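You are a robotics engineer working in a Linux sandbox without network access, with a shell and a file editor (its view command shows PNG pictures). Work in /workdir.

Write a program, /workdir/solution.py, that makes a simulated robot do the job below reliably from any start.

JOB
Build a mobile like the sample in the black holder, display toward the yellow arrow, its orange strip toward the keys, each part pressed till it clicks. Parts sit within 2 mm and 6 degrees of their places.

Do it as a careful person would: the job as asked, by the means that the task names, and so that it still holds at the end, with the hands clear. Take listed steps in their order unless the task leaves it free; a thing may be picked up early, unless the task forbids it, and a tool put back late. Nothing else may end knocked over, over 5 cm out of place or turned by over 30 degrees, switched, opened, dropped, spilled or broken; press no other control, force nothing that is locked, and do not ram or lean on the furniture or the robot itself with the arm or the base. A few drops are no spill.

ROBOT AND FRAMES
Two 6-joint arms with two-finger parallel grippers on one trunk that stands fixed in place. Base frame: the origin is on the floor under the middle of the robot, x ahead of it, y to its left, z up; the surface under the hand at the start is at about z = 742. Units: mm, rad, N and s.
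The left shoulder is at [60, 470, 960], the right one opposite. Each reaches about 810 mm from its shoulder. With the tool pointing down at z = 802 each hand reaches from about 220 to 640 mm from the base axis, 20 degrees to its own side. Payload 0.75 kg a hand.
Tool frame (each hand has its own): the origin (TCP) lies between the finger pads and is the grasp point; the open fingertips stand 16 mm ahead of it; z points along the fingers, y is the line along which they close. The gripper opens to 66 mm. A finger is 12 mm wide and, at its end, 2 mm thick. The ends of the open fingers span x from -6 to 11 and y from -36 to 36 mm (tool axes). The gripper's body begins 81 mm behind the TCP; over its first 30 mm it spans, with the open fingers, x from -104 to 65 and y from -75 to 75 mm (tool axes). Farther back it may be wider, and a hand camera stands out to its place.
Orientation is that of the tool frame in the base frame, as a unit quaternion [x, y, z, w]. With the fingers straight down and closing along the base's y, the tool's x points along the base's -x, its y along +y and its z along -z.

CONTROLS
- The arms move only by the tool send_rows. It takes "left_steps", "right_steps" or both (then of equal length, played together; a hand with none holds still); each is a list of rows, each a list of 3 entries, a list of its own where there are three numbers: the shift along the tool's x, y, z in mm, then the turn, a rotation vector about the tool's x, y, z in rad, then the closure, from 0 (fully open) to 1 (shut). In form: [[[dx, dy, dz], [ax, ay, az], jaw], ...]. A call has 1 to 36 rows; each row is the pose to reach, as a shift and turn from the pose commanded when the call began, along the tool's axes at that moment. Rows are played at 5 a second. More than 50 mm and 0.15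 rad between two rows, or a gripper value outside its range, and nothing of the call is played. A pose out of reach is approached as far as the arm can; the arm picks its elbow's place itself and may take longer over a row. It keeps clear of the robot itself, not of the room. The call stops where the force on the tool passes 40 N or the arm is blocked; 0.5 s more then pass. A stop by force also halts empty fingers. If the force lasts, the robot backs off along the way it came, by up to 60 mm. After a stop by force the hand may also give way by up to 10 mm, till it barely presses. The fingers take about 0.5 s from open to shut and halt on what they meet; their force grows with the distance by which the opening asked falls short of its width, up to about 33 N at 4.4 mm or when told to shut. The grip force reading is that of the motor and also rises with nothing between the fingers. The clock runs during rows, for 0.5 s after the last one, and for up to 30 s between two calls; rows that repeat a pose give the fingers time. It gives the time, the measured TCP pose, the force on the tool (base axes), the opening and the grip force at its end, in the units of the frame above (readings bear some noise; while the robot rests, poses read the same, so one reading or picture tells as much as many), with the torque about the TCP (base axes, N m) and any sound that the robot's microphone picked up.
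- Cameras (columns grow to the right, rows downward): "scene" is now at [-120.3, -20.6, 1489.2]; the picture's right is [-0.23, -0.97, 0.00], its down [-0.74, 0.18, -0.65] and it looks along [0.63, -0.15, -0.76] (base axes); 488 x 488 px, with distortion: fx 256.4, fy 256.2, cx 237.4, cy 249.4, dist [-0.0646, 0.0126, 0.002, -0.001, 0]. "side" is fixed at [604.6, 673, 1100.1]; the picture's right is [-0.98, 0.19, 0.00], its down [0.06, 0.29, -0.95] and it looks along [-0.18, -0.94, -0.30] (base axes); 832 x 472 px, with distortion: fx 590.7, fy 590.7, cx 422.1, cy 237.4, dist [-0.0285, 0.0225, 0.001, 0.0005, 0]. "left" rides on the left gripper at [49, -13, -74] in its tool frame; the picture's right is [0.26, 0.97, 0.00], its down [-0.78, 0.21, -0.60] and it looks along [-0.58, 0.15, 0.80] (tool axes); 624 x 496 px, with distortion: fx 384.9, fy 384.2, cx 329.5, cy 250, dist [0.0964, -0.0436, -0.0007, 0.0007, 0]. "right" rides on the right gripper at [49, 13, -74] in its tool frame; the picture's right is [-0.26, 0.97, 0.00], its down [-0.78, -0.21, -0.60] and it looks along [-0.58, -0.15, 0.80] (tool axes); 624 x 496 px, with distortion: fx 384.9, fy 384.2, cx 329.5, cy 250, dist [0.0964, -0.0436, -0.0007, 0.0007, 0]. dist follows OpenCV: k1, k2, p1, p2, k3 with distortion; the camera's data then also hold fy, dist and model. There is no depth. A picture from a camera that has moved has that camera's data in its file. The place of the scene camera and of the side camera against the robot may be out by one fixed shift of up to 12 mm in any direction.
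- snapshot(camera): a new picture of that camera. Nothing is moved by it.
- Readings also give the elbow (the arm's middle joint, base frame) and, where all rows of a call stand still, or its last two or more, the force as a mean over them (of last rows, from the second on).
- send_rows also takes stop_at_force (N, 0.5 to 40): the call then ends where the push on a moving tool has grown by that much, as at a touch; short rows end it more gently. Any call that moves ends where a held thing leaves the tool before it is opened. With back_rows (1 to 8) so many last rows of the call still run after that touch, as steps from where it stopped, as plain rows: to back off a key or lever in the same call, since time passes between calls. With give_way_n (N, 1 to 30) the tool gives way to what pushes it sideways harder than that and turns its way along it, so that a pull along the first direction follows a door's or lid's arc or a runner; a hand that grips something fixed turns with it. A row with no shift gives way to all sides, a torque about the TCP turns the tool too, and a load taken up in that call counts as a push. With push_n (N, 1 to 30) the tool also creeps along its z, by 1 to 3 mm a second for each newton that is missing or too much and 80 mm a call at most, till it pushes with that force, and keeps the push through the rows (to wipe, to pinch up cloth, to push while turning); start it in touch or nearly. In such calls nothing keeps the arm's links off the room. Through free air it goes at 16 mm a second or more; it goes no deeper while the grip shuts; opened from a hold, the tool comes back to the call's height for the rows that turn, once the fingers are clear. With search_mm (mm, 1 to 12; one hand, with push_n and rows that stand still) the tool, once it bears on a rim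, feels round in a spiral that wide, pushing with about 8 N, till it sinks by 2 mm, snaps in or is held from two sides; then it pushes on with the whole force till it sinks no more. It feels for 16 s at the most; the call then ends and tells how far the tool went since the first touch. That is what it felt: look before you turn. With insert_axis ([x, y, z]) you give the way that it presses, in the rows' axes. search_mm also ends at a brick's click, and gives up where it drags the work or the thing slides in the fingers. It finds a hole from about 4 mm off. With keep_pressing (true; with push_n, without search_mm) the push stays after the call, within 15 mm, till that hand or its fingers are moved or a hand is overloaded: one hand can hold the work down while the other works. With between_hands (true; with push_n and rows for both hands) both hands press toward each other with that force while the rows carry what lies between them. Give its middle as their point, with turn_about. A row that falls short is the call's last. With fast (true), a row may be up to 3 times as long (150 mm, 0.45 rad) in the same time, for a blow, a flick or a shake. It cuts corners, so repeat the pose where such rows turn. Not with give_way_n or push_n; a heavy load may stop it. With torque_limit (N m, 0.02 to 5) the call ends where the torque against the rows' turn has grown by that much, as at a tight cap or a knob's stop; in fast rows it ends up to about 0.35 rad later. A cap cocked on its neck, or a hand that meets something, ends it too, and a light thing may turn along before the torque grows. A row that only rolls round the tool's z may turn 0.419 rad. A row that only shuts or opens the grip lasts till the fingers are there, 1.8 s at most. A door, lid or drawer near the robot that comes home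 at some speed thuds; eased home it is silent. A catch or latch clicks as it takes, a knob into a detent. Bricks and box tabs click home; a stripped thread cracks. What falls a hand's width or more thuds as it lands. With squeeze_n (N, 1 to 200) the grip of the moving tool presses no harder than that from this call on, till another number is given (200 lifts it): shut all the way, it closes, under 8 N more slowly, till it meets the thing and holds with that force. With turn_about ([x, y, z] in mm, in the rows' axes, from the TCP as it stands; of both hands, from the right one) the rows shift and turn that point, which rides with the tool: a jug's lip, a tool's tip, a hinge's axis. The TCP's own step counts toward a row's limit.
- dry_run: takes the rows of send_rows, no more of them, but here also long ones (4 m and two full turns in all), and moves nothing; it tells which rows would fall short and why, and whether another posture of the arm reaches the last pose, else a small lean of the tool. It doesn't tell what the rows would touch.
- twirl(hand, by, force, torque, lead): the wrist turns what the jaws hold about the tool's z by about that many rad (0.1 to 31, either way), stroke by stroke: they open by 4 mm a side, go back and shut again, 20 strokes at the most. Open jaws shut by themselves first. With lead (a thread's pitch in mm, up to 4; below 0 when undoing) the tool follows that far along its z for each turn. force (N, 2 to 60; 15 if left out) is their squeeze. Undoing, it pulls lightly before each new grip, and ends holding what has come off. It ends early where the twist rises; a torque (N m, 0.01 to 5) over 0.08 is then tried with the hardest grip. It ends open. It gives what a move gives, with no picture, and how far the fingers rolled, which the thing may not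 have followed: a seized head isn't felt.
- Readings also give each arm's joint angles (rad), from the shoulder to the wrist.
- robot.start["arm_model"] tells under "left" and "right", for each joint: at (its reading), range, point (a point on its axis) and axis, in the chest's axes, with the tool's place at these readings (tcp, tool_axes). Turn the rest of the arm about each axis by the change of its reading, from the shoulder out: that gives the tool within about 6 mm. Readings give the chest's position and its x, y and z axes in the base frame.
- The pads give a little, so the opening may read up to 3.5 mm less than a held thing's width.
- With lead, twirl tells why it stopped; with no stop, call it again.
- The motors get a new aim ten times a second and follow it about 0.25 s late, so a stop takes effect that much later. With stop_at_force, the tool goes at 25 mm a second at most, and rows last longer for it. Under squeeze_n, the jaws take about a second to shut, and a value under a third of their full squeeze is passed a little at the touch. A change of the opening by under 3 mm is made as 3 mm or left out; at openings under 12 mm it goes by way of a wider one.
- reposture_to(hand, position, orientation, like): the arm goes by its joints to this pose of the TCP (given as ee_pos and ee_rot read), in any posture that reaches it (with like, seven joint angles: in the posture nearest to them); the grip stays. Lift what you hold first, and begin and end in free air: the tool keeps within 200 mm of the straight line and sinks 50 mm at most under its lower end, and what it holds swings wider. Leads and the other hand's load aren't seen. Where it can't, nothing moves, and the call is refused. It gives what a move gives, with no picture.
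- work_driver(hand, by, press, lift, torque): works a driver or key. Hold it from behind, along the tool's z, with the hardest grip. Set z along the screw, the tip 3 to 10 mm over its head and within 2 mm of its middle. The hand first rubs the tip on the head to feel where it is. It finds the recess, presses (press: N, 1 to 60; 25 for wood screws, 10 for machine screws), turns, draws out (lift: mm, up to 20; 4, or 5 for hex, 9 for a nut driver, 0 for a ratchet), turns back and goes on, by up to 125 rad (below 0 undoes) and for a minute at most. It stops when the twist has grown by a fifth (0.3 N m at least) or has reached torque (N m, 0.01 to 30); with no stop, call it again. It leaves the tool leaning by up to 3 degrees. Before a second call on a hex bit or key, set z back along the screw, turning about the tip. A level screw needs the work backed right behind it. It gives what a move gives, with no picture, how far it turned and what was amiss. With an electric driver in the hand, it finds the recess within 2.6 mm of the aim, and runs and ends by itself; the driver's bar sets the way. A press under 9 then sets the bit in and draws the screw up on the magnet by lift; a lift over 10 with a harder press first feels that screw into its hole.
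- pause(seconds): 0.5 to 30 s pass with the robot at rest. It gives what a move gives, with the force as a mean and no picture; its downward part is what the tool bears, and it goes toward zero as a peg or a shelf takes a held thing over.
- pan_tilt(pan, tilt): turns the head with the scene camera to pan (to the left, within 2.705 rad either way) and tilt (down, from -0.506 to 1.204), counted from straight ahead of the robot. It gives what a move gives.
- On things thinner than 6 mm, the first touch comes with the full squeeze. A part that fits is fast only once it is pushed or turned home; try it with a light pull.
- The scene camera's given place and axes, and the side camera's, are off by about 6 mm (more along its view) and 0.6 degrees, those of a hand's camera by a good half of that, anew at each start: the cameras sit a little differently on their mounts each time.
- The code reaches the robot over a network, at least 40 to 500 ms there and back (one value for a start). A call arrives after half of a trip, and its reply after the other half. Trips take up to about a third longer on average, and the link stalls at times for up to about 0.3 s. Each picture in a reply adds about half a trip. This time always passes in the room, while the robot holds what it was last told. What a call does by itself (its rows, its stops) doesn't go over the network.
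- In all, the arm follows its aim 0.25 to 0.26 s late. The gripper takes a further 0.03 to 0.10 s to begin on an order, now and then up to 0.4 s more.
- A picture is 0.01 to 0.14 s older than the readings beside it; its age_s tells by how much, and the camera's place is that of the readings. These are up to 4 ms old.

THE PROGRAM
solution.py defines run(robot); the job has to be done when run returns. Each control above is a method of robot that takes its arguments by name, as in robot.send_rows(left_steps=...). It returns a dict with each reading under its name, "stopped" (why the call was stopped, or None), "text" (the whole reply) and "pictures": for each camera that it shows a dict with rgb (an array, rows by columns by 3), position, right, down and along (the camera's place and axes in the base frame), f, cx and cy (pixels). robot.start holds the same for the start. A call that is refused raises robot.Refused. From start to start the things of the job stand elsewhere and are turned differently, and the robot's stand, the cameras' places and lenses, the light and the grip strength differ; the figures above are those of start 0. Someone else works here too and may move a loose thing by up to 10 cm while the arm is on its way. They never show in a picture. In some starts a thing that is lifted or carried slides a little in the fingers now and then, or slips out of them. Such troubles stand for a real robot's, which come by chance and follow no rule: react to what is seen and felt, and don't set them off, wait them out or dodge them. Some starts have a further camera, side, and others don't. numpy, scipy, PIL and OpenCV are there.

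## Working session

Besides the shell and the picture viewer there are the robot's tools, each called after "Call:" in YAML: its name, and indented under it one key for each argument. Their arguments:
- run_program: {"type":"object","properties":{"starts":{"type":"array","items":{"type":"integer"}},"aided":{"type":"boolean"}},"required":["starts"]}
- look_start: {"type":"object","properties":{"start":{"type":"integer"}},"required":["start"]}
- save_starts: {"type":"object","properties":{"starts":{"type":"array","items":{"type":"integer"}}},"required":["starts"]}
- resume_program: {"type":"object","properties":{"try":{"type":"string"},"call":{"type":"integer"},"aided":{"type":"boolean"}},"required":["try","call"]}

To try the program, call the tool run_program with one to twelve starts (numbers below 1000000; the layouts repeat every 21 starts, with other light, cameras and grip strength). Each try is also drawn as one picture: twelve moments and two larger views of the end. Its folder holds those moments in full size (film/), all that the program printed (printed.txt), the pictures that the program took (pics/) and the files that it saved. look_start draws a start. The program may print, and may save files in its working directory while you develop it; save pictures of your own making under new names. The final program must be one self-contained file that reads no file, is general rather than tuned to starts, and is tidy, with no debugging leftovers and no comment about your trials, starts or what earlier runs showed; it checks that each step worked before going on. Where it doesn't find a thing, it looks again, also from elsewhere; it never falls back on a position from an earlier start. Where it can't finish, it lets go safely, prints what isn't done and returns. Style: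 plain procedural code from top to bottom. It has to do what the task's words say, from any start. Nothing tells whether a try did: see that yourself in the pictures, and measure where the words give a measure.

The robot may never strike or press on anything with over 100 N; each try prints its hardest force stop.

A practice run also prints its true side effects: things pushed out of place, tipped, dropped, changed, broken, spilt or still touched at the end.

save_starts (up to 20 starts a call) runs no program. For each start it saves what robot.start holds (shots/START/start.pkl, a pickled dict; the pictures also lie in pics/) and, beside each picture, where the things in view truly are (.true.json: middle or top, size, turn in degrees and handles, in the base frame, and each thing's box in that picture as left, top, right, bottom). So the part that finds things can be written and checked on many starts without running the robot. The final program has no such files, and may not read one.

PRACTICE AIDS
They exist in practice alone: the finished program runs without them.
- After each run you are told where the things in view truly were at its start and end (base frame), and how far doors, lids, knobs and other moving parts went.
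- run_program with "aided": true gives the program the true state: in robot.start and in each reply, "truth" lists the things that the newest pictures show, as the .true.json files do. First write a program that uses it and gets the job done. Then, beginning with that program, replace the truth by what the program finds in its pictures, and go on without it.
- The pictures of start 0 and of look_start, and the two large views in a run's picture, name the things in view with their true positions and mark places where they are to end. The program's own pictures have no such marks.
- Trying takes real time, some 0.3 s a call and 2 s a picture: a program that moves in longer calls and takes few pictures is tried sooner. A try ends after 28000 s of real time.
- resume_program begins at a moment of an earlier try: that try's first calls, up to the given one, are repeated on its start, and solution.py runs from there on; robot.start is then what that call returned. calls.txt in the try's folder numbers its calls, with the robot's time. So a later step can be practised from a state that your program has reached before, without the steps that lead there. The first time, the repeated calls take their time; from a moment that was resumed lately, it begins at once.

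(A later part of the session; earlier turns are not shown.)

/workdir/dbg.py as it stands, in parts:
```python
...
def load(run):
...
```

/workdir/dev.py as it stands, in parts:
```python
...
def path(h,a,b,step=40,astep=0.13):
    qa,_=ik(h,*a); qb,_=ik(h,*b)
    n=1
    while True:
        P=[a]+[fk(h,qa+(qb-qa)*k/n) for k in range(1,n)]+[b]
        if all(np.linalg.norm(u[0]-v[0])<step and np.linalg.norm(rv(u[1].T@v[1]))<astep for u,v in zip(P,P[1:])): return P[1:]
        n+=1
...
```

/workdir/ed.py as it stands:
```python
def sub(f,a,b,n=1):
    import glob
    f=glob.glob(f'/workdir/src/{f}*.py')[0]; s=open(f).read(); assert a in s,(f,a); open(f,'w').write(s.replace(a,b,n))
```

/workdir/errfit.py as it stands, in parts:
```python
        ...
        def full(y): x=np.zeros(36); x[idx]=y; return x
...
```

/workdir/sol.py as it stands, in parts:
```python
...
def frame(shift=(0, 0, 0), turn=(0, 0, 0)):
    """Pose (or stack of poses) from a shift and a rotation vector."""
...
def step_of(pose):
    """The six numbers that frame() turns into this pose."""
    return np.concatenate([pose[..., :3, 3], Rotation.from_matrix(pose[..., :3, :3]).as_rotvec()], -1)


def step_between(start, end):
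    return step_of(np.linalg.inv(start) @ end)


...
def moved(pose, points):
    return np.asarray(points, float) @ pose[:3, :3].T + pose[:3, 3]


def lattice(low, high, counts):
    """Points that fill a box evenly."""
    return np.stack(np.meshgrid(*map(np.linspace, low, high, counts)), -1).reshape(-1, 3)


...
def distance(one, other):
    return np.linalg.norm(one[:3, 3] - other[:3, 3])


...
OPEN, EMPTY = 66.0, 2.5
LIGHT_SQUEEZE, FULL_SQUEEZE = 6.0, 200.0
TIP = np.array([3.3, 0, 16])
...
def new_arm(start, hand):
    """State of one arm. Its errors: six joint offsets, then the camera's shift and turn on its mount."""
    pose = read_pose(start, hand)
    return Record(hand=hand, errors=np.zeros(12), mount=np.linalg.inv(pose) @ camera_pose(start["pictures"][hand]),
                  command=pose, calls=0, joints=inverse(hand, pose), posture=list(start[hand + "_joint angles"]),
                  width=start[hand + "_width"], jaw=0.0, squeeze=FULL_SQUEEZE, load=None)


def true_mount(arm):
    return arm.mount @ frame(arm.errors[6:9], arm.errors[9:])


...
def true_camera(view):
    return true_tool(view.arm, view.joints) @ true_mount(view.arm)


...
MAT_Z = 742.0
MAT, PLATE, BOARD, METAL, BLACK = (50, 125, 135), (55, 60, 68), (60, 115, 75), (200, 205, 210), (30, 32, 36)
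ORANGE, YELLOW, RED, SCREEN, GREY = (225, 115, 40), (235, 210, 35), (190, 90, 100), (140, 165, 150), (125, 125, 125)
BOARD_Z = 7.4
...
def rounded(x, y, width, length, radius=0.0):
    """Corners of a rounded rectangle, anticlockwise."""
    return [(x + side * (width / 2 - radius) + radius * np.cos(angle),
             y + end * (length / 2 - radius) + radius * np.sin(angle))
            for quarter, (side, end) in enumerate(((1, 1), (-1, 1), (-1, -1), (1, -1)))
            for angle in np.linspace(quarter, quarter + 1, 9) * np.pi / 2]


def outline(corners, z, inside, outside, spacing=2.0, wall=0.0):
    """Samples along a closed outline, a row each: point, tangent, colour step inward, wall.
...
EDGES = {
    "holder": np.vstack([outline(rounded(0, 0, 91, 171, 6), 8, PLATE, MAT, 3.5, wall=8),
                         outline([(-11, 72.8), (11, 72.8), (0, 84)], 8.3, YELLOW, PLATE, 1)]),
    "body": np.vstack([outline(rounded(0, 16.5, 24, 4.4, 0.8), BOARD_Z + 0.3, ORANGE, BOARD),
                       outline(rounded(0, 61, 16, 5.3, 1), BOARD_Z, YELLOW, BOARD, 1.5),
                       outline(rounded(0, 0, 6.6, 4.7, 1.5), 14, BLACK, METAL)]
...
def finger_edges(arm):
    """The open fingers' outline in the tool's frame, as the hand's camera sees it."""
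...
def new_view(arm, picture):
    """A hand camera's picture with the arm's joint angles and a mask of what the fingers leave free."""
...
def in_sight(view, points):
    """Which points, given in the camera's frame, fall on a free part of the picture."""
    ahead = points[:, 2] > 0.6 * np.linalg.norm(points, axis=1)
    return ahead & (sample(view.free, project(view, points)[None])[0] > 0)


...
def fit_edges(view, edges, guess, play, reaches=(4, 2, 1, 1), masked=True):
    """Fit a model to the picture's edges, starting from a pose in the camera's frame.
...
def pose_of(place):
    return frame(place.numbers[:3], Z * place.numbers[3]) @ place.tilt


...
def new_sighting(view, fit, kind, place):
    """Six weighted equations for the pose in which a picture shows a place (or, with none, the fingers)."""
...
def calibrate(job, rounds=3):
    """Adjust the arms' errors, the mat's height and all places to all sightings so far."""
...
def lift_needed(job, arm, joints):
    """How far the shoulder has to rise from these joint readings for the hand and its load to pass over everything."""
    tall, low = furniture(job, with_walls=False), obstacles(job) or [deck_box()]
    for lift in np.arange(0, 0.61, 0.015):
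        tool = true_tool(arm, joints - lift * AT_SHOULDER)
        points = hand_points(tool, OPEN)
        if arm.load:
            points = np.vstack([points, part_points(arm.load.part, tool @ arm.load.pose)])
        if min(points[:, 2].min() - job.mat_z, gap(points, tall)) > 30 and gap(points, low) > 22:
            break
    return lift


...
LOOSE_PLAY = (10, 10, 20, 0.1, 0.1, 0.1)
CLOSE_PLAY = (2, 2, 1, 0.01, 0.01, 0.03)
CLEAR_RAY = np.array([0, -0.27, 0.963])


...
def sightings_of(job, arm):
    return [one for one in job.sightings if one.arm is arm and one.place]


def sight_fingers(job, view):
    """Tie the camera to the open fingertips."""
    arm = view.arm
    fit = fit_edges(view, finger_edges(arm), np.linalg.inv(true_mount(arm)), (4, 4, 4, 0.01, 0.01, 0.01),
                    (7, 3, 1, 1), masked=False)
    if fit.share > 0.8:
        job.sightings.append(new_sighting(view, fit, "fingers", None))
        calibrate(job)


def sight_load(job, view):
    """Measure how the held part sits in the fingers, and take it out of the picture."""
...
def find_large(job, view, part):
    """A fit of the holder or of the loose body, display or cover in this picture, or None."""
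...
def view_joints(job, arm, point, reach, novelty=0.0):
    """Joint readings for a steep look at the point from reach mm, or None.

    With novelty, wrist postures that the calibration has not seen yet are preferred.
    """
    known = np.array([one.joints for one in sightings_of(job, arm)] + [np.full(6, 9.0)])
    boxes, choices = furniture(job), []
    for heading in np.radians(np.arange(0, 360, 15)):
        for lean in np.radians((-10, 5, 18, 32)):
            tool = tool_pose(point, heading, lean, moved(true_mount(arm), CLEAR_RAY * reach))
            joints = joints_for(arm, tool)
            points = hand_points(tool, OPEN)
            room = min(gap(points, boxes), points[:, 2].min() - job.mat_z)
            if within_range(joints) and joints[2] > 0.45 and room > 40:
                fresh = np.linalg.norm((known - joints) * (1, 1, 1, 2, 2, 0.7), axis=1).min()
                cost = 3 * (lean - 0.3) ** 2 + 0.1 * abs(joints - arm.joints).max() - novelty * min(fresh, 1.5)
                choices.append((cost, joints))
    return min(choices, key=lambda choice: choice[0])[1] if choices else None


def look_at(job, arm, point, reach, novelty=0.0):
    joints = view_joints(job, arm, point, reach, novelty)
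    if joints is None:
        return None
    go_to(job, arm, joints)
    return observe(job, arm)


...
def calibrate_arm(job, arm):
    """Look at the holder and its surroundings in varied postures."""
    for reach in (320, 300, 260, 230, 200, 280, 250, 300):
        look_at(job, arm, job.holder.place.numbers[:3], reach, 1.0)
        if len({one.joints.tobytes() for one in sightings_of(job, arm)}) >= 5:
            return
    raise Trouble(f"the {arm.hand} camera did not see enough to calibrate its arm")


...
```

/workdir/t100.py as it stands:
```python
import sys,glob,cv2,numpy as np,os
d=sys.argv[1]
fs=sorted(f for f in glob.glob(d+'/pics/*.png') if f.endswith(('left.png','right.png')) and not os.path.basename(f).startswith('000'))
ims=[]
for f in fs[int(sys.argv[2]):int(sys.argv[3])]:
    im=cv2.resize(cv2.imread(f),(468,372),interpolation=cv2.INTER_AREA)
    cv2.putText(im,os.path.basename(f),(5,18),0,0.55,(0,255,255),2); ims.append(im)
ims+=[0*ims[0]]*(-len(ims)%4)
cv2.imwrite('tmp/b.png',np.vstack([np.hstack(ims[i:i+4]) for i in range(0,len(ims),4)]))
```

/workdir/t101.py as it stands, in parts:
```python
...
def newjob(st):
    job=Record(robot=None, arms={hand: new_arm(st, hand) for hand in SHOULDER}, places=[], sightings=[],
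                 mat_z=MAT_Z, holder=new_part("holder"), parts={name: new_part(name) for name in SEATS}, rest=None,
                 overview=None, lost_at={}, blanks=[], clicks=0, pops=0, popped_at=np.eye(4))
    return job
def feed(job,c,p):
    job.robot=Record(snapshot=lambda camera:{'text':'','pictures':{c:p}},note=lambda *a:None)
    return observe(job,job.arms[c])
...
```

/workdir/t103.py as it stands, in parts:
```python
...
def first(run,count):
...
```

```bash
cd /workdir && cat > t104.py <<'E'
import pickle,numpy as np
np.set_printoptions(precision=2,suppress=True,linewidth=170)
R=pickle.load(open('tmp/t103.pkl','rb'))
F=[f for r in R for f in r[0]]; H=[h for r in R for h in r[1]]
sh=np.array([f[3] for f in F]); print('finger share hist',np.histogram(sh,[0,.6,.7,.8,.85,.9,.93,.95,.97,.99,1.01]))
# error of tip position against the median of the best fits of that run and hand
err=[]
for f in F:
    g=[x[5] for x in F if x[0]==f[0] and x[2]==f[2] and x[3]>0.96]
    err.append(np.linalg.norm(f[5]-np.median(g,0)) if len(g)>=2 else np.nan)
err=np.array(err)
for a,b in zip([0,.7,.8,.85,.9,.93,.95,.97,.99],[.7,.8,.85,.9,.93,.95,.97,.99,1.01]):
    m=(sh>=a)&(sh<b)&np.isfinite(err)
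    if m.any(): print(a,b,m.sum(),'median %.2f p90 %.2f max %.2f'%(np.median(err[m]),np.percentile(err[m],90),err[m].max()))
import collections
c=collections.Counter((f[0],f[2]) for f in F if f[3]>0.95); t=collections.Counter((f[0],f[2]) for f in F)
print(sorted((c[k],t[k],k) for k in t)[:10])
for k in H[0][3]:
    s=np.array([h[3][k][0] for h in H]); e=np.array([h[3][k][1] for h in H]); ok=np.linalg.norm(e[:,:3],axis=1)<8
    print(k,len(s),'found',ok.mean().round(3),'share<.85',(s[ok]<.85).mean().round(3),'<.8',(s[ok]<.8).mean().round(3),'p5',np.percentile(s[ok],5).round(2),'wrong max share',np.sort(s[~ok])[-3:],'mean',e[ok].mean(0)*[1,1,1,57,57,57],'sd',e[ok].std(0)*[1,1,1,57,57,57])
E
python t104.py
```

```text
finger share hist (array([ 40,  31,  40,  52,  87,  77, 106, 184, 278, 314]), array([0.  , 0.6 , 0.7 , 0.8 , 0.85, 0.9 , 0.93, 0.95, 0.97, 0.99, 1.01]))
0 0.7 50 median 1.43 p90 7.51 max 20.77
0.7 0.8 33 median 0.27 p90 4.66 max 8.94
0.8 0.85 47 median 0.06 p90 0.68 max 5.72
0.85 0.9 80 median 0.05 p90 0.21 max 2.27
0.9 0.93 69 median 0.05 p90 0.14 max 0.32
0.93 0.95 102 median 0.05 p90 0.12 max 0.26
0.95 0.97 180 median 0.03 p90 0.10 max 1.84
0.97 0.99 276 median 0.02 p90 0.07 max 0.24
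0.99 1.01 311 median 0.02 p90 0.06 max 0.27
[(0, 5, ('028_start117', 'left')), (0, 5, ('037_start613', 'left')), (0, 6, ('027_start100', 'left')), (0, 8, ('029_start210', 'right')), (1, 5, ('027_start106', 'left')), (1, 8, ('028_start112', 'right')), (1, 8, ('029_start202', 'right')), (2, 5, ('029_start202', 'left')), (2, 5, ('030_start300', 'left')), (2, 5, ('030_start304', 'left'))]
old 900 found 0.986 share<.85 0.275 <.8 0.169 p5 0.75 wrong max share [0.88 0.91 0.91] mean [ 0.16 -0.39  2.68  0.64  0.04  0.03] sd [0.82 0.7  1.59 1.71 1.26 0.36]
a 900 found 0.999 share<.85 0.061 <.8 0.017 p5 0.84 wrong max share [0.53] mean [ 0.14 -0.31  2.35  0.48  0.09  0.01] sd [0.64 0.63 1.31 1.3  1.2  0.21]
b 900 found 0.998 share<.85 0.01 <.8 0.001 p5 0.91 wrong max share [0.55 0.9 ] mean [ 0.12 -0.21  1.95  0.38  0.09  0.  ] sd [0.52 0.56 1.16 1.01 1.09 0.15]
c 900 found 0.998 share<.85 0.008 <.8 0.001 p5 0.95 wrong max share [0.53 0.93] mean [ 0.06 -0.12  1.51  0.31  0.01 -0.01] sd [0.36 0.52 0.92 0.78 0.94 0.1 ]
```

```bash
cd /workdir && cat >> t104.py <<'E'
for i in np.where((err>0.5)&(sh>0.84))[0]:
    f=F[i]; print(f[:4],err[i].round(2))
    if f[3]>0.9:
        for x in F:
            if x[0]==f[0] and x[2]==f[2]: print('     ',x[1],round(x[3],3),x[4]*[1,1,1,57,57,57],x[5])
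best=[max(x[3] for x in [x for x in F if (x[0],x[2])==k][:5]) for k in t]; print(np.sort(best)[:20])
E
python t104.py | tail -40
```

```text
finger share hist (array([ 40,  31,  40,  52,  87,  77, 106, 184, 278, 314]), array([0.  , 0.6 , 0.7 , 0.8 , 0.85, 0.9 , 0.93, 0.95, 0.97, 0.99, 1.01]))
0 0.7 50 median 1.43 p90 7.51 max 20.77
0.7 0.8 33 median 0.27 p90 4.66 max 8.94
0.8 0.85 47 median 0.06 p90 0.68 max 5.72
0.85 0.9 80 median 0.05 p90 0.21 max 2.27
0.9 0.93 69 median 0.05 p90 0.14 max 0.32
0.93 0.95 102 median 0.05 p90 0.12 max 0.26
0.95 0.97 180 median 0.03 p90 0.10 max 1.84
0.97 0.99 276 median 0.02 p90 0.07 max 0.24
0.99 1.01 311 median 0.02 p90 0.06 max 0.27
[(0, 5, ('028_start117', 'left')), (0, 5, ('037_start613', 'left')), (0, 6, ('027_start100', 'left')), (0, 8, ('029_start210', 'right')), (1, 5, ('027_start106', 'left')), (1, 8, ('028_start112', 'right')), (1, 8, ('029_start202', 'right')), (2, 5, ('029_start202', 'left')), (2, 5, ('030_start300', 'left')), (2, 5, ('030_start304', 'left'))]
old 900 found 0.986 share<.85 0.275 <.8 0.169 p5 0.75 wrong max share [0.88 0.91 0.91] mean [ 0.16 -0.39  2.68  0.64  0.04  0.03] sd [0.82 0.7  1.59 1.71 1.26 0.36]
a 900 found 0.999 share<.85 0.061 <.8 0.017 p5 0.84 wrong max share [0.53] mean [ 0.14 -0.31  2.35  0.48  0.09  0.01] sd [0.64 0.63 1.31 1.3  1.2  0.21]
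b 900 found 0.998 share<.85 0.01 <.8 0.001 p5 0.91 wrong max share [0.55 0.9 ] mean [ 0.12 -0.21  1.95  0.38  0.09  0.  ] sd [0.52 0.56 1.16 1.01 1.09 0.15]
c 900 found 0.998 share<.85 0.008 <.8 0.001 p5 0.95 wrong max share [0.53 0.93] mean [ 0.06 -0.12  1.51  0.31  0.01 -0.01] sd [0.36 0.52 0.92 0.78 0.94 0.1 ]
('028_start119', 35, 'right', np.float64(0.96875)) 1.84
      32 0.99 [-1.78  0.52  3.74  0.06 -0.06  0.01] [  0.27 -16.82 104.59]
      35 0.969 [-2.12  0.46  5.54 -0.4  -0.09 -0.02] [  0.42 -17.64 106.23]
      42 1.0 [-1.78  0.51  3.73  0.04 -0.06  0.01] [  0.27 -16.82 104.59]
      45 1.0 [-1.78  0.52  3.67  0.05 -0.1   0.  ] [  0.28 -16.78 104.55]
      47 0.865 [-1.79  0.5   3.82  0.06  0.03 -0.01] [  0.25 -16.88 104.65]
      53 1.0 [-1.79  0.52  3.73  0.07 -0.09  0.02] [  0.27 -16.81 104.6 ]
      56 0.479 [-2.74  0.99  3.56  0.94  0.13 -0.92] [  0.67 -16.04 104.95]
      58 1.0 [-1.77  0.5   3.69  0.02 -0.07 -0.01] [  0.26 -16.8  104.56]
('031_start404', 45, 'right', np.float64(0.84375)) 2.29
('031_start416', 34, 'right', np.float64(0.8854166666666666)) 1.43
('037_start613', 59, 'right', np.float64(0.8854166666666666)) 2.27
('037_start614', 33, 'right', np.float64(0.84375)) 5.72
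('037_start614', 36, 'right', np.float64(0.84375)) 2.36
[0.64 0.75 0.91 0.94 0.95 0.96 0.97 0.97 0.97 0.97 0.97 0.97 0.98 0.98 0.98 0.98 0.98 0.98 0.98 0.98]
```

```bash
cd /workdir && cat >> t104.py <<'E'
print('---')
for k,b in zip(t,best):
    L=[x for x in F if (x[0],x[2])==k]
    G=[x for x in L if x[3]>0.8]
    need=next((i for i,x in enumerate(L) if x[3]>0.8 and any(y[3]>0.8 and np.linalg.norm(x[5]-y[5])<0.4 for y in L[:i])),None)
    if b<0.92 or need is None or need>3:
        print(k,need)
        for x in L: print('     ',x[1],round(x[3],3),x[4]*[1,1,1,57,57,57])
E
python t104.py | sed -n '/---/,$p'
```

```text
---
('027_start100', 'left') None
      8 0.906 [ 4.25 -5.53 -4.82  0.78  0.54  0.39]
      11 0.573 [ 0.63 -1.21  6.17 -0.97 -0.33  1.45]
      15 0.354 [-1.32 -1.15  5.22  0.28  0.07 -0.1 ]
      19 0.729 [ 4.09 -5.53 -4.1   0.3   0.43  0.22]
      22 0.385 [-1.79  1.08 11.61 -1.5  -0.18  1.01]
      61 0.531 [-0.43 -0.87  6.17 -0.77 -0.14  0.23]
('028_start117', 'left') None
      7 0.406 [ 4.48 -2.93 -0.33 -0.32  0.46 -0.77]
      23 0.51 [ 4.94 -3.86 -4.08  1.05  0.83 -1.65]
      26 0.51 [ 5.98 -4.26 -2.7  -0.32  0.51 -0.17]
      32 0.635 [ 6.85 -4.85 -3.95 -0.12  0.59  0.37]
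      34 0.344 [ 1.05 -2.26 11.01  0.3  -0.28 -0.61]
('029_start202', 'right') None
      31 0.396 [ 0.54 -2.94  5.85  1.26 -1.24 -2.24]
      34 1.0 [  6.2    4.32 -10.39  -0.79   0.13  -0.39]
      40 0.667 [ 4.12  1.91 -4.    0.82 -0.26 -0.75]
      43 0.667 [ 5.01  2.95 -6.7   0.17 -0.09 -0.56]
      46 0.635 [ 4.5   2.23 -5.16  0.35 -0.17 -0.78]
      48 0.656 [ 5.17  3.19 -7.19  0.11 -0.14 -0.49]
      51 0.646 [ 5.32  3.41 -7.57  0.13 -0.05 -0.39]
      53 0.51 [ 1.7  -1.4   3.11  1.54 -0.73 -1.63]
('037_start613', 'left') None
      8 0.51 [ 7.79 -0.44 -5.25  0.45  0.45 -0.63]
      11 0.719 [ 8.95 -1.03 -5.52 -0.53  0.63 -0.46]
      14 0.708 [ 8.82 -1.08 -5.44 -0.67  0.5  -0.68]
      18 0.688 [ 8.54 -1.76 -7.8  -0.05  1.21 -2.1 ]
      21 0.75 [ 8.78 -1.09 -5.49 -0.69  0.54 -0.79]
```

```bash
cd /workdir && cat > t105.py <<'E'
from t103 import *
def one(run):
    cv2.setNumThreads(1); job=newjob(st); F=[]
    for n,c,p in first(run,13):
        arm=job.arms[c]; v=new_view(arm,p); e=finger_edges(arm)
        fits=[fit_edges(v,e,np.linalg.inv(arm.mount@frame(s)),(4, 4, 4, 0.01, 0.01, 0.01),(5, 3, 1, 1), masked=False) for s in lattice((-4,-4,-8),(4,4,8),(2,2,3))]
        ff=max(fits,key=lambda f:f.share)
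        F.append((run,n,c,ff.share,step_of(arm.mount@ff.pose),moved(ff.pose,TIP)))
    return F,[]
if __name__=='__main__':
    runs=sorted(os.path.basename(d) for r in ('027','028','029','030','031','034','036','037') for d in glob.glob(f'runs/{r}_*'))
    t=time.time()
    with mp.Pool() as P: R=P.map(one,runs,1)
    pickle.dump(R,open('tmp/t105.pkl','wb')); print(len(R),time.time()-t)
E
OMP_NUM_THREADS=1 OPENBLAS_NUM_THREADS=1 python t105.py; sed -e 's/t103.pkl/t105.pkl/' -e '/^for k in H\[0\]/,+2d' t104.py > t106.py; python t106.py
```

```text
93 144.63500690460205
finger share hist (array([ 14,  16,  36,  54,  91,  79, 109, 182, 290, 338]), array([0.  , 0.6 , 0.7 , 0.8 , 0.85, 0.9 , 0.93, 0.95, 0.97, 0.99, 1.01]))
0 0.7 29 median 2.05 p90 7.71 max 16.68
0.7 0.8 32 median 0.09 p90 6.90 max 8.49
0.8 0.85 47 median 0.07 p90 0.27 max 13.14
0.85 0.9 82 median 0.05 p90 0.23 max 7.21
0.9 0.93 70 median 0.05 p90 0.13 max 0.33
0.93 0.95 106 median 0.06 p90 0.13 max 2.44
0.95 0.97 176 median 0.03 p90 0.11 max 0.33
0.97 0.99 286 median 0.03 p90 0.08 max 1.85
0.99 1.01 336 median 0.02 p90 0.07 max 0.24
[(1, 5, ('027_start106', 'left')), (1, 8, ('028_start112', 'right')), (1, 8, ('029_start210', 'right')), (2, 5, ('027_start109', 'left')), (2, 5, ('029_start202', 'left')), (2, 5, ('030_start304', 'left')), (2, 5, ('030_start307', 'left')), (2, 5, ('030_start311', 'left')), (2, 5, ('031_start409', 'left')), (2, 5, ('036_start508', 'left'))]
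('028_start119', 35, 'right', np.float64(0.9791666666666666)) 1.85
      32 1.0 [-1.79  0.52  3.79  0.08 -0.06  0.02] [  0.27 -16.85 104.65]
      35 0.979 [-2.12  0.46  5.56 -0.39 -0.08 -0.  ] [  0.43 -17.66 106.25]
      42 1.0 [-1.78  0.52  3.72  0.05 -0.06  0.01] [  0.27 -16.81 104.58]
      45 1.0 [-1.78  0.52  3.67  0.05 -0.1   0.01] [  0.28 -16.78 104.55]
      47 0.865 [-1.81  0.51  3.9   0.08 -0.02  0.02] [  0.26 -16.9  104.74]
      53 1.0 [-1.79  0.52  3.77  0.08 -0.09  0.02] [  0.27 -16.83 104.63]
      56 0.74 [-1.78  0.47  3.77 -0.02 -0.09 -0.01] [  0.25 -16.83 104.63]
      58 1.0 [-1.78  0.5   3.69  0.02 -0.07 -0.01] [  0.27 -16.8  104.55]
('030_start302', 66, 'right', np.float64(0.9375)) 2.44
      14 0.896 [-3.04  1.36  1.98 -0.12 -0.32 -0.1 ] [  1.47 -14.94 103.84]
      44 0.979 [-3.03  1.3   2.05 -0.25 -0.44 -0.17] [  1.45 -14.96 103.92]
      46 0.969 [-3.    1.33  1.94 -0.21 -0.36 -0.12] [  1.46 -14.93 103.79]
      54 0.99 [-3.02  1.32  1.96 -0.24 -0.42 -0.15] [  1.46 -14.91 103.83]
      57 0.99 [-3.02  1.32  2.   -0.27 -0.4  -0.16] [  1.47 -14.94 103.85]
      59 1.0 [-3.05  1.32  2.09 -0.18 -0.36 -0.12] [  1.45 -14.98 103.94]
      63 0.958 [-3.05  1.32  2.04 -0.21 -0.41 -0.14] [  1.46 -14.95 103.91]
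      66 0.938 [-3.5   1.25  4.39 -0.86 -0.41 -0.24] [  1.68 -16.02 106.03]
('031_start404', 45, 'right', np.float64(0.84375)) 2.32
('031_start416', 34, 'right', np.float64(0.8854166666666666)) 1.33
('034_start446', 46, 'right', np.float64(0.8645833333333334)) 7.21
('037_start613', 59, 'right', np.float64(0.8854166666666666)) 2.32
('037_start614', 36, 'right', np.float64(0.84375)) 2.34
[0.94 0.97 0.97 0.97 0.97 0.97 0.98 0.98 0.98 0.98 0.98 0.98 0.98 0.98 0.98 0.98 0.99 0.99 0.99 0.99]
---
```

```bash
cd /workdir && cat > e1.py <<'E'
from ed import sub
sub('b','''MAT, PLATE, BOARD, METAL, BLACK = (50, 125, 135), (55, 60, 68), (60, 115, 75), (200, 205, 210), (30, 32, 36)
''','''# The holder's black plate has a sheen, so it counts as a grey that only its hue tells from the mat.
MAT, PLATE, BOARD, METAL, BLACK = (50, 125, 135), (100, 100, 106), (60, 115, 75), (200, 205, 210), (30, 32, 36)
''')
sub('a','''jaw=0.0, squeeze=FULL_SQUEEZE, load=None)''','''jaw=0.0, squeeze=FULL_SQUEEZE, load=None,
                  looks=[], finger_fits=[], knows_fingers=False)''')
sub('f','''    """Tie the camera to the open fingertips."""
    arm = view.arm
    fit = fit_edges(view, finger_edges(arm), np.linalg.inv(true_mount(arm)), (4, 4, 4, 0.01, 0.01, 0.01),
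                    (7, 3, 1, 1), masked=False)
    if fit.share > 0.8:
        job.sightings.append(new_sighting(view, fit, "fingers", None))
        calibrate(job)
''','''    """Tie the camera to the open fingertips. What lies behind them can mislead, so two pictures have to agree."""
    arm = view.arm
    fit = max((fit_edges(view, finger_edges(arm), np.linalg.inv(arm.mount @ frame(shift)), FINGER_PLAY, (5, 3, 1, 1),
                         masked=False) for shift in lattice((-4, -4, -8), (4, 4, 8), (2, 2, 3))),
              key=lambda fit: fit.share)
    if fit.share > 0.8:
        arm.finger_fits.append(new_sighting(view, fit, "fingers", None))
        alike = [one for one in arm.finger_fits if distance(one.pose, fit.pose) < 0.4]
        if len(alike) > 1:
            job.sightings, arm.knows_fingers = job.sightings + alike, True
            calibrate(job)
''')
sub('f','''CLOSE_PLAY = (2, 2, 1, 0.01, 0.01, 0.03)
''','''CLOSE_PLAY = (2, 2, 1, 0.01, 0.01, 0.03)
FINGER_PLAY = (4, 4, 4, 0.01, 0.01, 0.01)
''')
sub('f','''    if arm.load:
        sight_load(job, view)
    elif arm.width > OPEN - 1 and sum(one.arm is arm and not one.place for one in job.sightings) < 2:
''','''    arm.looks.append(view.joints)
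    if arm.load:
        sight_load(job, view)
    elif not arm.knows_fingers:
''')
sub('f','''    With novelty, wrist postures that the calibration has not seen yet are preferred.
    """
    known = np.array([one.joints for one in sightings_of(job, arm)] + [np.full(6, 9.0)])
''','''    With novelty, postures from which the camera has not looked yet are preferred.
    """
    known = np.array(arm.looks + [np.full(6, 9.0)])
''')
sub('f','''    for reach in (320, 300, 260, 230, 200, 280, 250, 300):
        look_at(job, arm, job.holder.place.numbers[:3], reach, 1.0)
        if len({one.joints.tobytes() for one in sightings_of(job, arm)}) >= 5:
''','''    for reach in (320, 300, 260, 230, 200, 280, 250, 300) * 3:
        look_at(job, arm, job.holder.place.numbers[:3], reach, 1.0)
        if arm.knows_fingers and len({one.joints.tobytes() for one in sightings_of(job, arm)}) >= 5:
''')
E
PYTHONPATH=. python e1.py && cat > t107.py <<'E'
from t103 import *
def one(run):
    cv2.setNumThreads(1); job=newjob(st); H=[]; got=[]
    P=first(run,11)
    for n,c,p in P:
        v=feed(job,c,p); got.append((c[0],job.holder.seen is v,job.arms[c].knows_fingers,sum(q.seen is v for q in job.parts.values())))
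    for n,c,p in P:
        v=new_view(job.arms[c],p); cam=true_camera(v); g=np.linalg.inv(cam)@pose_of(job.holder.place)
        if in_sight(v,moved(g,EDGES['holder'][:,:3])).mean()<0.75: continue
        row={}
        for w,l,r in ((91,171,6),(91.5,171.5,7),(91.5,172,8),(92,172,8),(92,172,6)):
            e=np.vstack([outline(rounded(0,0,w,l,r),8,PLATE,MAT,3.5,wall=8),EDGES['holder'][EDGES['holder'][:,9]==0]])
            f=fit_edges(v,e,g,LOOSE_PLAY,(3,2,1,1)); row[w,l,r]=(f.share,step_between(g,f.pose))
        H.append((run,n,c,row))
    return run,got,H,[s.misfit for s in job.sightings if s.place is job.holder.place],job.holder.place.numbers,job.mat_z
if __name__=='__main__':
    runs=sorted(os.path.basename(d) for r in ('029','037') for d in glob.glob(f'runs/{r}_*'))
    with mp.Pool() as P: R=P.map(one,runs,1)
    for r in R: print(r[0],' '.join(f'{c}{"H" if h else "-"}{"f" if f else "."}{k}' for c,h,f,k in r[1]),'misfit %.1f'%max(r[3]),r[4]*[1,1,1,57.3])
    H=[h for r in R for h in r[2]]
    for k in H[0][3]:
        s=np.array([h[3][k][0] for h in H]); e=np.array([h[3][k][1] for h in H])
        print(k,len(s),'share p2 %.2f p10 %.2f med %.2f'%tuple(np.percentile(s,(2,10,50))),'mean',e.mean(0)*DEG,'sd',e.std(0)*DEG)
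E
OMP_NUM_THREADS=1 OPENBLAS_NUM_THREADS=1 python t107.py
```

```text
029_start200 l-.2 rH.1 lHf3 rH.6 lHf5 lHf4 lHf5 rHf5 rHf6 rHf3 rHf4 misfit 2.3 [480.34 -27.97 740.42 -90.02]
029_start201 lH.2 lHf5 lHf5 lHf6 lHf4 rH.2 rHf6 rHf7 rHf7 rHf4 rHf6 misfit 2.0 [481.77 -31.34 741.64 -90.04]
029_start202 lH.2 lHf4 lHf5 lHf5 lHf2 rH.1 r-f6 r-f6 r-f5 r-f2 r-f5 misfit 5.4 [435.14 -78.68 742.58 -90.04]
029_start203 lH.1 lHf4 lHf4 lHf5 lHf4 r-.2 rHf5 rHf6 rHf4 rHf5 rHf3 misfit 2.3 [386.05  72.56 742.15 -44.6 ]
029_start204 lH.2 rH.2 lH.1 rHf4 lHf2 lHf4 lHf2 rHf2 rHf5 rHf3 r-f3 misfit 2.2 [435.76  36.74 741.82 -44.94]
029_start205 lH.1 lH.5 lHf6 lHf7 lHf5 rH.1 rH.7 rHf5 rHf4 rHf5 rHf8 misfit 1.9 [395.44  70.5  742.67 -45.06]
029_start206 lH.2 lHf4 lHf4 lHf7 lHf4 rH.3 rHf4 rHf5 rHf3 rHf5 rHf7 misfit 2.1 [383.2  -26.21 742.13 -89.68]
029_start207 lH.2 lHf4 lHf4 lHf4 lHf2 rH.2 rHf5 rHf5 rHf2 rHf4 rHf7 misfit 2.6 [470.99  -0.08 741.07 -44.83]
029_start208 l-.1 rH.1 lHf0 lHf6 lHf4 lHf1 rHf4 rHf4 rHf9 rHf5 rHf5 misfit 1.8 [484.92 -30.3  742.01 -90.04]
029_start209 l-.2 rH.1 lHf3 rH.3 lHf3 lHf4 lHf3 rHf7 rHf4 rHf6 rHf9 misfit 2.2 [482.44 -24.52 742.53 -89.56]
029_start210 lH.2 lHf4 lHf3 lHf5 lHf5 rH.1 rHf5 rHf5 rHf4 r-f2 rHf4 misfit 2.0 [477.67 -29.27 740.79 -90.48]
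029_start211 lH.1 rH.1 lHf3 lHf5 lHf5 lHf4 rHf5 rHf7 rHf6 rHf6 rHf7 misfit 2.1 [436.15  37.79 741.88 -45.06]
037_start609 lH.2 lHf4 lHf3 lHf5 lHf3 rH.1 rH.5 rHf5 rHf3 rHf2 rHf4 misfit 2.3 [477.08 -28.7  740.57 -91.06]
037_start610 lH.1 rH.1 lH.5 r-f5 lHf2 lHf7 lHf5 rHf5 rHf6 rHf7 rHf7 misfit 2.3 [436.19  36.85 741.8  -45.24]
037_start611 l-.2 rH.2 lH.3 lHf4 lHf3 lHf2 rHf2 rHf2 rHf7 rHf5 rHf3 misfit 1.9 [473.84 -29.51 742.21 -89.81]
037_start612 lH.1 rH.0 lHf4 lHf1 lHf5 lHf3 rHf2 rHf7 rHf5 rHf4 rHf4 misfit 2.1 [430.39  35.42 741.72 -44.93]
037_start613 lH.1 lHf5 lHf3 lHf6 lHf4 rH.1 rHf4 rHf4 rHf5 rHf4 r-f4 misfit 2.2 [437.03 108.35 743.8  -44.66]
037_start614 lH.1 lHf4 lHf5 lHf4 lHf4 rH.0 rH.0 rHf2 rHf2 rHf1 rHf4 misfit 1.8 [478.31 -31.34 740.98 -90.44]
037_start615 l-.2 rH.1 lHf3 lHf4 lHf4 lHf2 rHf4 rHf6 rHf6 rHf3 rHf3 misfit 2.2 [473.07 -29.6  741.79 -90.36]
037_start616 lH.2 rH.1 lHf5 lHf5 lHf4 lHf3 rHf5 rHf5 rHf6 rHf4 rHf6 misfit 2.0 [482.03 -35.99 741.09 -90.74]
037_start617 l-.1 rH.1 lHf0 lHf4 lHf3 lHf1 rHf3 rHf6 rHf6 rHf4 rHf6 misfit 1.7 [482.23 -26.27 741.74 -89.72]
037_start618 lH.2 lHf6 lHf6 lHf4 lHf5 rH.1 rHf10 rHf7 rHf2 rHf3 rHf8 misfit 2.2 [481.83 -29.93 741.24 -89.75]
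037_start619 l-.1 rH.1 lHf1 lHf5 lHf6 lHf3 rHf5 rHf8 rHf6 rHf7 rHf5 misfit 2.4 [477.58 -32.45 742.87 -90.74]
037_start620 l-.2 rH.1 lHf1 rHf5 lHf6 lHf4 lHf6 rHf5 rHf6 rHf5 rHf4 misfit 2.4 [479.42 -28.1  740.19 -89.97]
(91, 171, 6) 200 share p2 0.88 p10 0.95 med 0.98 mean [ 0.   -0.23  1.47  0.39  0.01 -0.  ] sd [0.3  0.37 0.79 0.81 0.92 0.1 ]
(91.5, 171.5, 7) 200 share p2 0.89 p10 0.98 med 0.99 mean [ 0.01 -0.05  0.74  0.13  0.03  0.  ] sd [0.2  0.24 0.64 0.55 0.59 0.07]
(91.5, 172, 8) 200 share p2 0.89 p10 0.98 med 0.99 mean [ 0.01  0.02  0.49 -0.01  0.03  0.01] sd [0.18 0.24 0.74 0.68 0.87 0.09]
(92, 172, 8) 200 share p2 0.89 p10 0.99 med 0.99 mean [ 0.01  0.11  0.12 -0.11  0.02  0.  ] sd [0.15 0.16 0.54 0.36 0.36 0.06]
(92, 172, 6) 200 share p2 0.87 p10 0.95 med 0.97 mean [ 0.02  0.11  0.09 -0.08 -0.01  0.  ] sd [0.15 0.17 0.57 0.41 0.4  0.06]
```

```bash
cd /workdir && PYTHONPATH=. python - <<'E'
from ed import sub
sub('b','rounded(0, 0, 91, 171, 6)','rounded(0, 0, 92, 172, 8)')
sub('b','"holder": (91, 171, 8)','"holder": (92, 172, 8)')
E
cat > t108.py <<'E'
from t103 import *
job=newjob(st)
for n,c,p in first(sys.argv[1],13):
    arm=job.arms[c]
    v=feed(job,c,p)
    f=find_large(job,v,job.holder)
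    print(n,c,[(q.name,round(q.place.numbers[2],1)) for q in [job.holder,*job.parts.values()] if q.seen is v],arm.errors[:6]*57.3,arm.errors[6:9],[round(float(s.misfit),1) for s in job.sightings if s.arm is arm][:9],f and (round(f.share,2),step_between(pose_of(job.holder.place),true_camera(v)@f.pose)*DEG), job.parts['body'].place and job.parts['body'].place.height)
E
python t108.py 029_start202; python t100.py runs/029_start202 0 12
```

```text
7 left [('holder', np.float64(742.0)), ('body', np.float64(742.0)), ('cover', np.float64(742.0))] [-0.33  0.27 -0.61  1.18 -1.8   0.57] [ 0.02 -0.03  0.53] [0.6, 0.4, 0.2] (np.float64(0.86), array([ 0.02, -0.02, -0.08, -0.03,  0.06, -0.01])) 0.0
10 left [('holder', np.float64(742.3)), ('body', np.float64(742.3)), ('5', np.float64(742.3)), ('9', np.float64(742.3)), ('cover', np.float64(742.3))] [-0.41  0.58 -0.74  2.6  -2.07 -3.14] [ 0.28  4.45 -0.82] [0.4, 1.0, 0.3, 0.7, 0.7, 0.7, 1.1, 0.4, 0.2] (np.float64(0.89), array([-0.01,  0.1 ,  0.03, -0.13,  0.04, -0.05])) 0.0
17 left [('holder', np.float64(742.4)), ('body', np.float64(742.4)), ('5', np.float64(742.4)), ('8', np.float64(742.4)), ('0', np.float64(742.4)), ('#', np.float64(742.4))] [-0.43  0.08  0.    2.6  -2.04 -2.74] [ 0.16  4.76 -0.77] [0.7, 0.7, 0.3, 1.2, 1.2, 0.6, 1.1, 0.4, 0.4] (np.float64(0.9), array([-0.05, -0.09,  0.19, -0.32, -0.27, -0.05])) 0.0
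20 left [('holder', np.float64(742.2)), ('5', np.float64(742.2)), ('7', np.float64(742.2)), ('9', np.float64(742.2)), ('0', np.float64(742.2)), ('#', np.float64(742.2))] [-0.45  0.05  0.08  2.65 -2.09 -2.69] [ 0.14  4.8  -0.78] [0.6, 0.9, 0.3, 1.3, 1.3, 0.6, 1.2, 0.3, 0.4] (np.float64(0.9), array([-0.07,  0.14,  0.02, -0.05, -0.17, -0.01])) 0.0
24 left [('holder', np.float64(741.9)), ('7', np.float64(741.9)), ('0', np.float64(741.9))] [-0.45  0.1   0.04  2.66 -2.11 -2.66] [ 0.09  4.82 -0.78] [0.6, 0.9, 0.3, 1.3, 1.3, 0.5, 1.1, 0.3, 0.4] (np.float64(0.89), array([ 0.02,  0.02, -0.08,  0.04,  0.  ,  0.03])) 0.0
31 right [('holder', np.float64(742.0)), ('body', np.float64(742.0))] [-1.3   1.18 -0.1   3.02 -1.95  1.9 ] [ 0.24 -0.41  0.27] [0.6, 0.9] (np.float64(0.88), array([-0.06, -0.02,  0.74,  0.19, -0.27,  0.01])) 0.0
34 right [('body', np.float64(741.6)), ('2', np.float64(741.6)), ('4', np.float64(741.6)), ('5', np.float64(741.6)), ('7', np.float64(741.7)), ('0', np.float64(741.6))] [-1.   -0.04  0.01  2.64 -1.33  2.97] [-2.06 -0.23 12.44] [0.9, 0.9, 2.2, 2.4, 0.7, 0.7, 0.3, 0.4, 0.1] None 0.0
40 right [('holder', np.float64(742.5)), ('body', np.float64(742.5)), ('2', np.float64(742.5)), ('4', np.float64(742.5)), ('8', np.float64(742.5)), ('9', np.float64(742.5)), ('cover', np.float64(742.5))] [-1.    0.2  -0.66  2.71 -0.76  2.99] [-2.35 -0.22 12.47] [0.8, 1.0, 2.8, 2.9, 0.6, 0.8, 0.4, 0.3, 0.5] (np.float64(0.88), array([ 0.07, -0.01,  0.46, -0.1 ,  0.07,  0.02])) 0.0
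43 right [('body', np.float64(742.2)), ('5', np.float64(742.2)), ('8', np.float64(742.2)), ('0', np.float64(742.2)), ('#', np.float64(742.2))] [-1.    0.16 -0.55  2.7  -0.89  3.01] [-2.34 -0.19 12.44] [0.5, 1.0, 2.9, 3.0, 0.6, 0.7, 0.4, 0.3, 0.7] None 0.0
46 right [('body', np.float64(742.1)), ('9', np.float64(742.2))] [-0.96  0.15 -0.54  2.65 -0.89  3.04] [-2.36 -0.19 12.41] [0.5, 1.0, 2.9, 3.1, 0.4, 0.5, 0.5, 0.4, 0.7] None 0.0
48 right [('body', np.float64(742.2)), ('7', np.float64(742.3)), ('9', np.float64(742.3)), ('*', np.float64(742.3)), ('0', np.float64(742.3))] [-0.94  0.13 -0.52  2.63 -0.88  3.09] [-2.4  -0.2  12.44] [0.5, 1.0, 3.0, 3.1, 0.4, 0.5, 0.6, 0.5, 0.7] None 0.0
51 right [('holder', np.float64(742.4)), ('body', np.float64(742.3)), ('4', np.float64(742.3)), ('5', np.float64(742.3)), ('7', np.float64(742.3)), ('8', np.float64(742.3)), ('9', np.float64(742.3)), ('0', np.float64(742.3)), ('cover', np.float64(742.3))] [-0.95  0.12 -0.51  2.63 -0.88  3.02] [-2.36 -0.2  12.44] [0.6, 1.0, 2.9, 3.1, 0.5, 0.4, 0.4, 0.5, 0.7] (np.float64(0.88), array([ 0.02,  0.07,  0.88,  0.2 , -0.19, -0.  ])) 0.0
53 right [('holder', np.float64(742.3)), ('body', np.float64(742.2)), ('end', np.float64(742.3)), ('2', np.float64(742.3)), ('4', np.float64(742.3)), ('7', np.float64(742.3)), ('*', np.float64(742.3)), ('0', np.float64(742.3))] [-0.95  0.15 -0.52  2.65 -0.9   3.05] [-2.36 -0.24 12.38] [0.6, 1.0, 2.9, 3.1, 0.4, 0.4, 0.4, 0.5, 0.9] (np.float64(0.88), array([ 0.14,  0.27,  0.18, -0.08, -0.01,  0.03])) 0.0
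```

View /workdir/tmp/b.png

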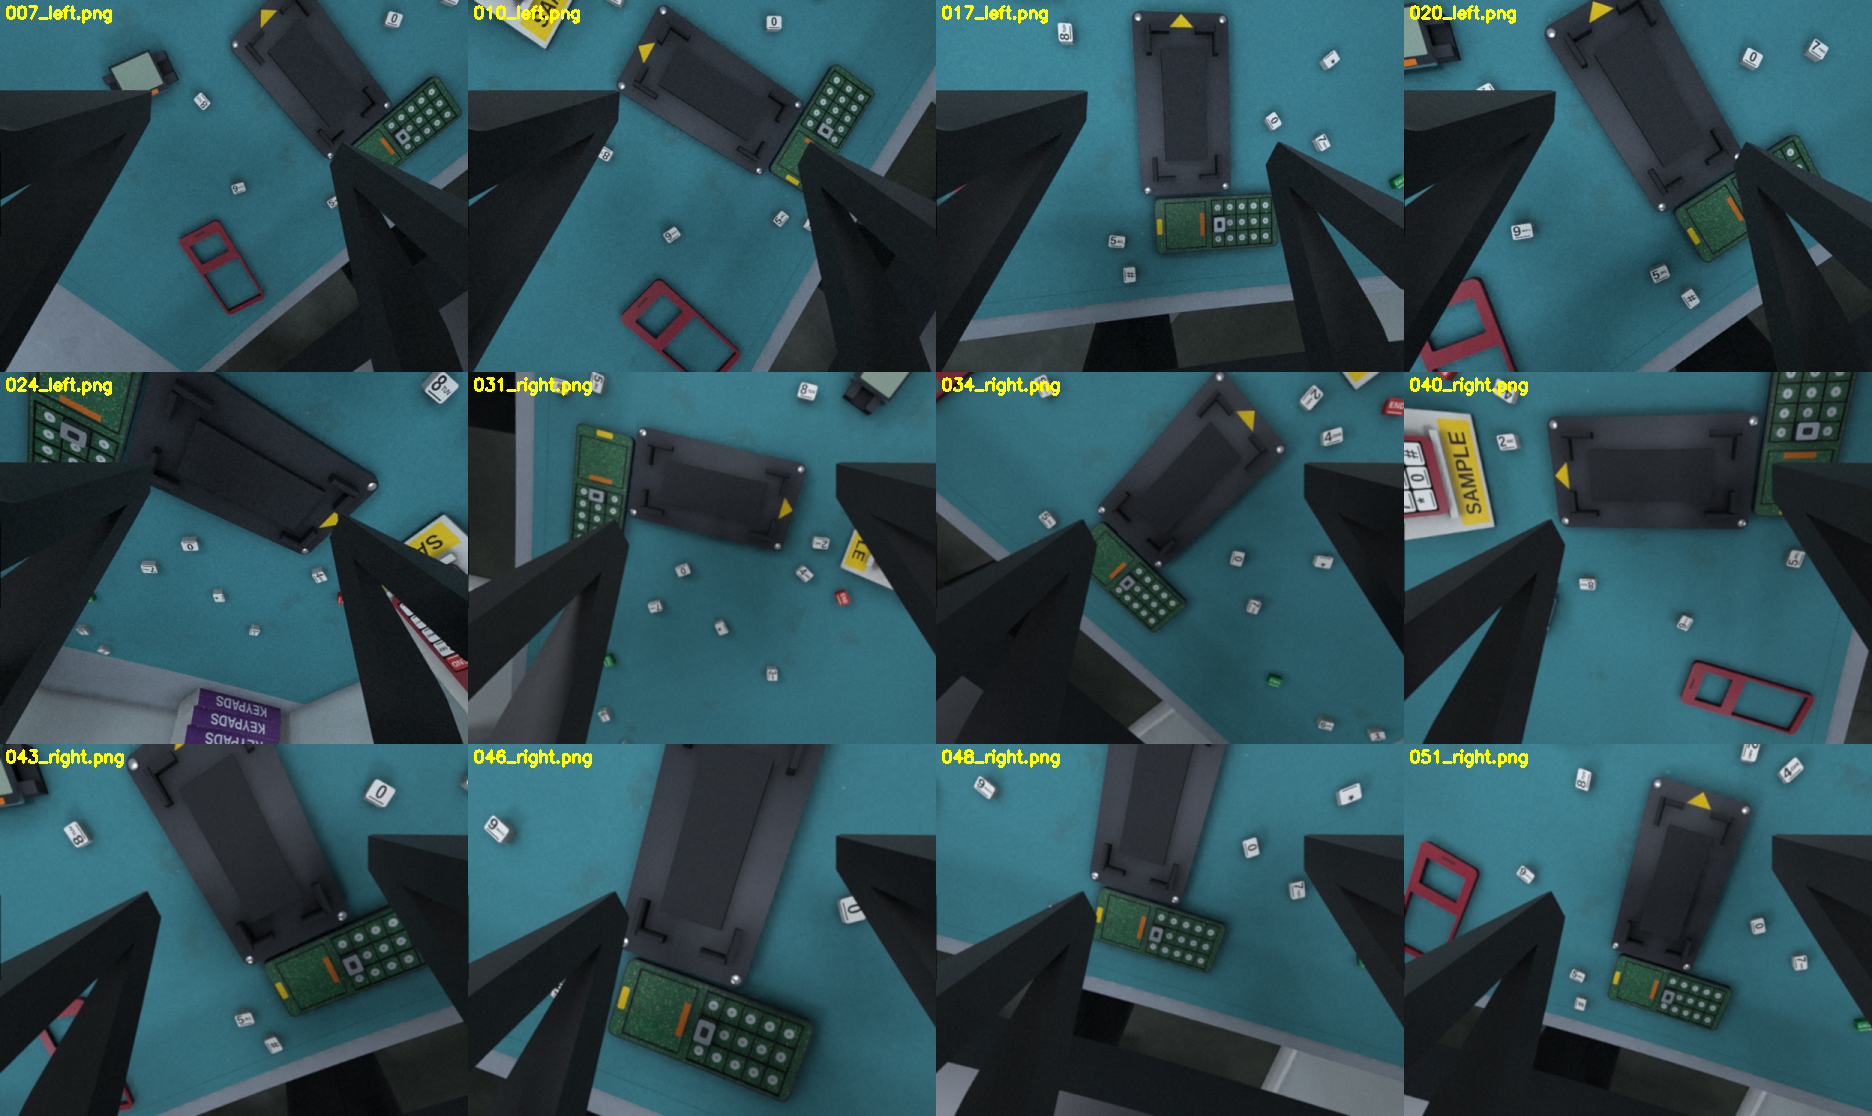

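```bash
cd /workdir && PYTHONPATH=. python - <<'E'
from ed import sub
sub('b','LEAST_SHARE = {"holder": 0.85,','LEAST_SHARE = {"holder": 0.8,')
E
cat > t109.py <<'E'
from t103 import *
def one(run):
    cv2.setNumThreads(1); job=newjob(st); got=[]; places=set()
    for n,c,p in first(run,11):
        v=feed(job,c,p); got.append((c[0],job.holder.seen is v,job.arms[c].knows_fingers,sum(q.seen is v for q in job.parts.values())))
        if job.holder.place: places.add(job.holder.place.index)
    return run,got,len(places),max(s.misfit for s in job.sightings),job.holder.place.numbers
if __name__=='__main__':
    runs=sorted(os.path.basename(d) for r in sys.argv[1:] for d in glob.glob(f'runs/{r}_*'))
    with mp.Pool() as P: R=P.map(one,runs,1)
    for r in R:
        miss=sum(not h for c,h,f,k in r[1])
        if miss>1 or r[2]>1 or r[3]>4 or sum(not f for c,h,f,k in r[1])>4: print(r[0],' '.join(f'{c}{"H" if h else "-"}{"f" if f else "."}{k}' for c,h,f,k in r[1]),'places',r[2],'misfit %.1f'%r[3],r[4]*[1,1,1,57.3])
    print(len(R),'runs')
E
OMP_NUM_THREADS=1 OPENBLAS_NUM_THREADS=1 timeout 570 python t109.py 027 028 030 031
```

```text
030_start307 lH.2 lHf4 lHf5 lHf5 lHf3 rH.1 rHf6 rHf5 r-f5 r-f2 rHf4 places 1 misfit 5.4 [436.69 -78.99 741.97 -90.15]
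48 runs
```

```bash
cd /workdir && for s in 616 618; do grep -n -i "stop\|force" runs/037_start$s/calls.txt | head; grep -n reposture runs/037_start$s/calls.txt | tr '\n' ';'; echo; done
```

```text
1:1 0.9 s reposture_to;2:2 1.8 s reposture_to;154:154 428.1 s reposture_to;237:237 579.5 s reposture_to;252:252 612.4 s reposture_to;333:333 735.2 s reposture_to;390:390 838.1 s reposture_to;461:461 955.0 s reposture_to;519:519 1043.4 s reposture_to;583:583 1163.5 s reposture_to;664:664 1297.5 s reposture_to;747:747 1434.3 s reposture_to;820:820 1549.5 s reposture_to;869:869 1635.4 s reposture_to;926:926 1726.7 s reposture_to;
1:1 0.9 s reposture_to;2:2 1.9 s reposture_to;166:166 393.3 s reposture_to;247:247 540.6 s reposture_to;313:313 667.4 s reposture_to;387:387 795.6 s reposture_to;452:452 901.2 s reposture_to;527:527 1047.1 s reposture_to;585:585 1142.6 s reposture_to;665:665 1271.8 s reposture_to;689:689 1316.5 s reposture_to;701:701 1337.0 s reposture_to;774:774 1497.0 s reposture_to;851:851 1656.3 s reposture_to;
```

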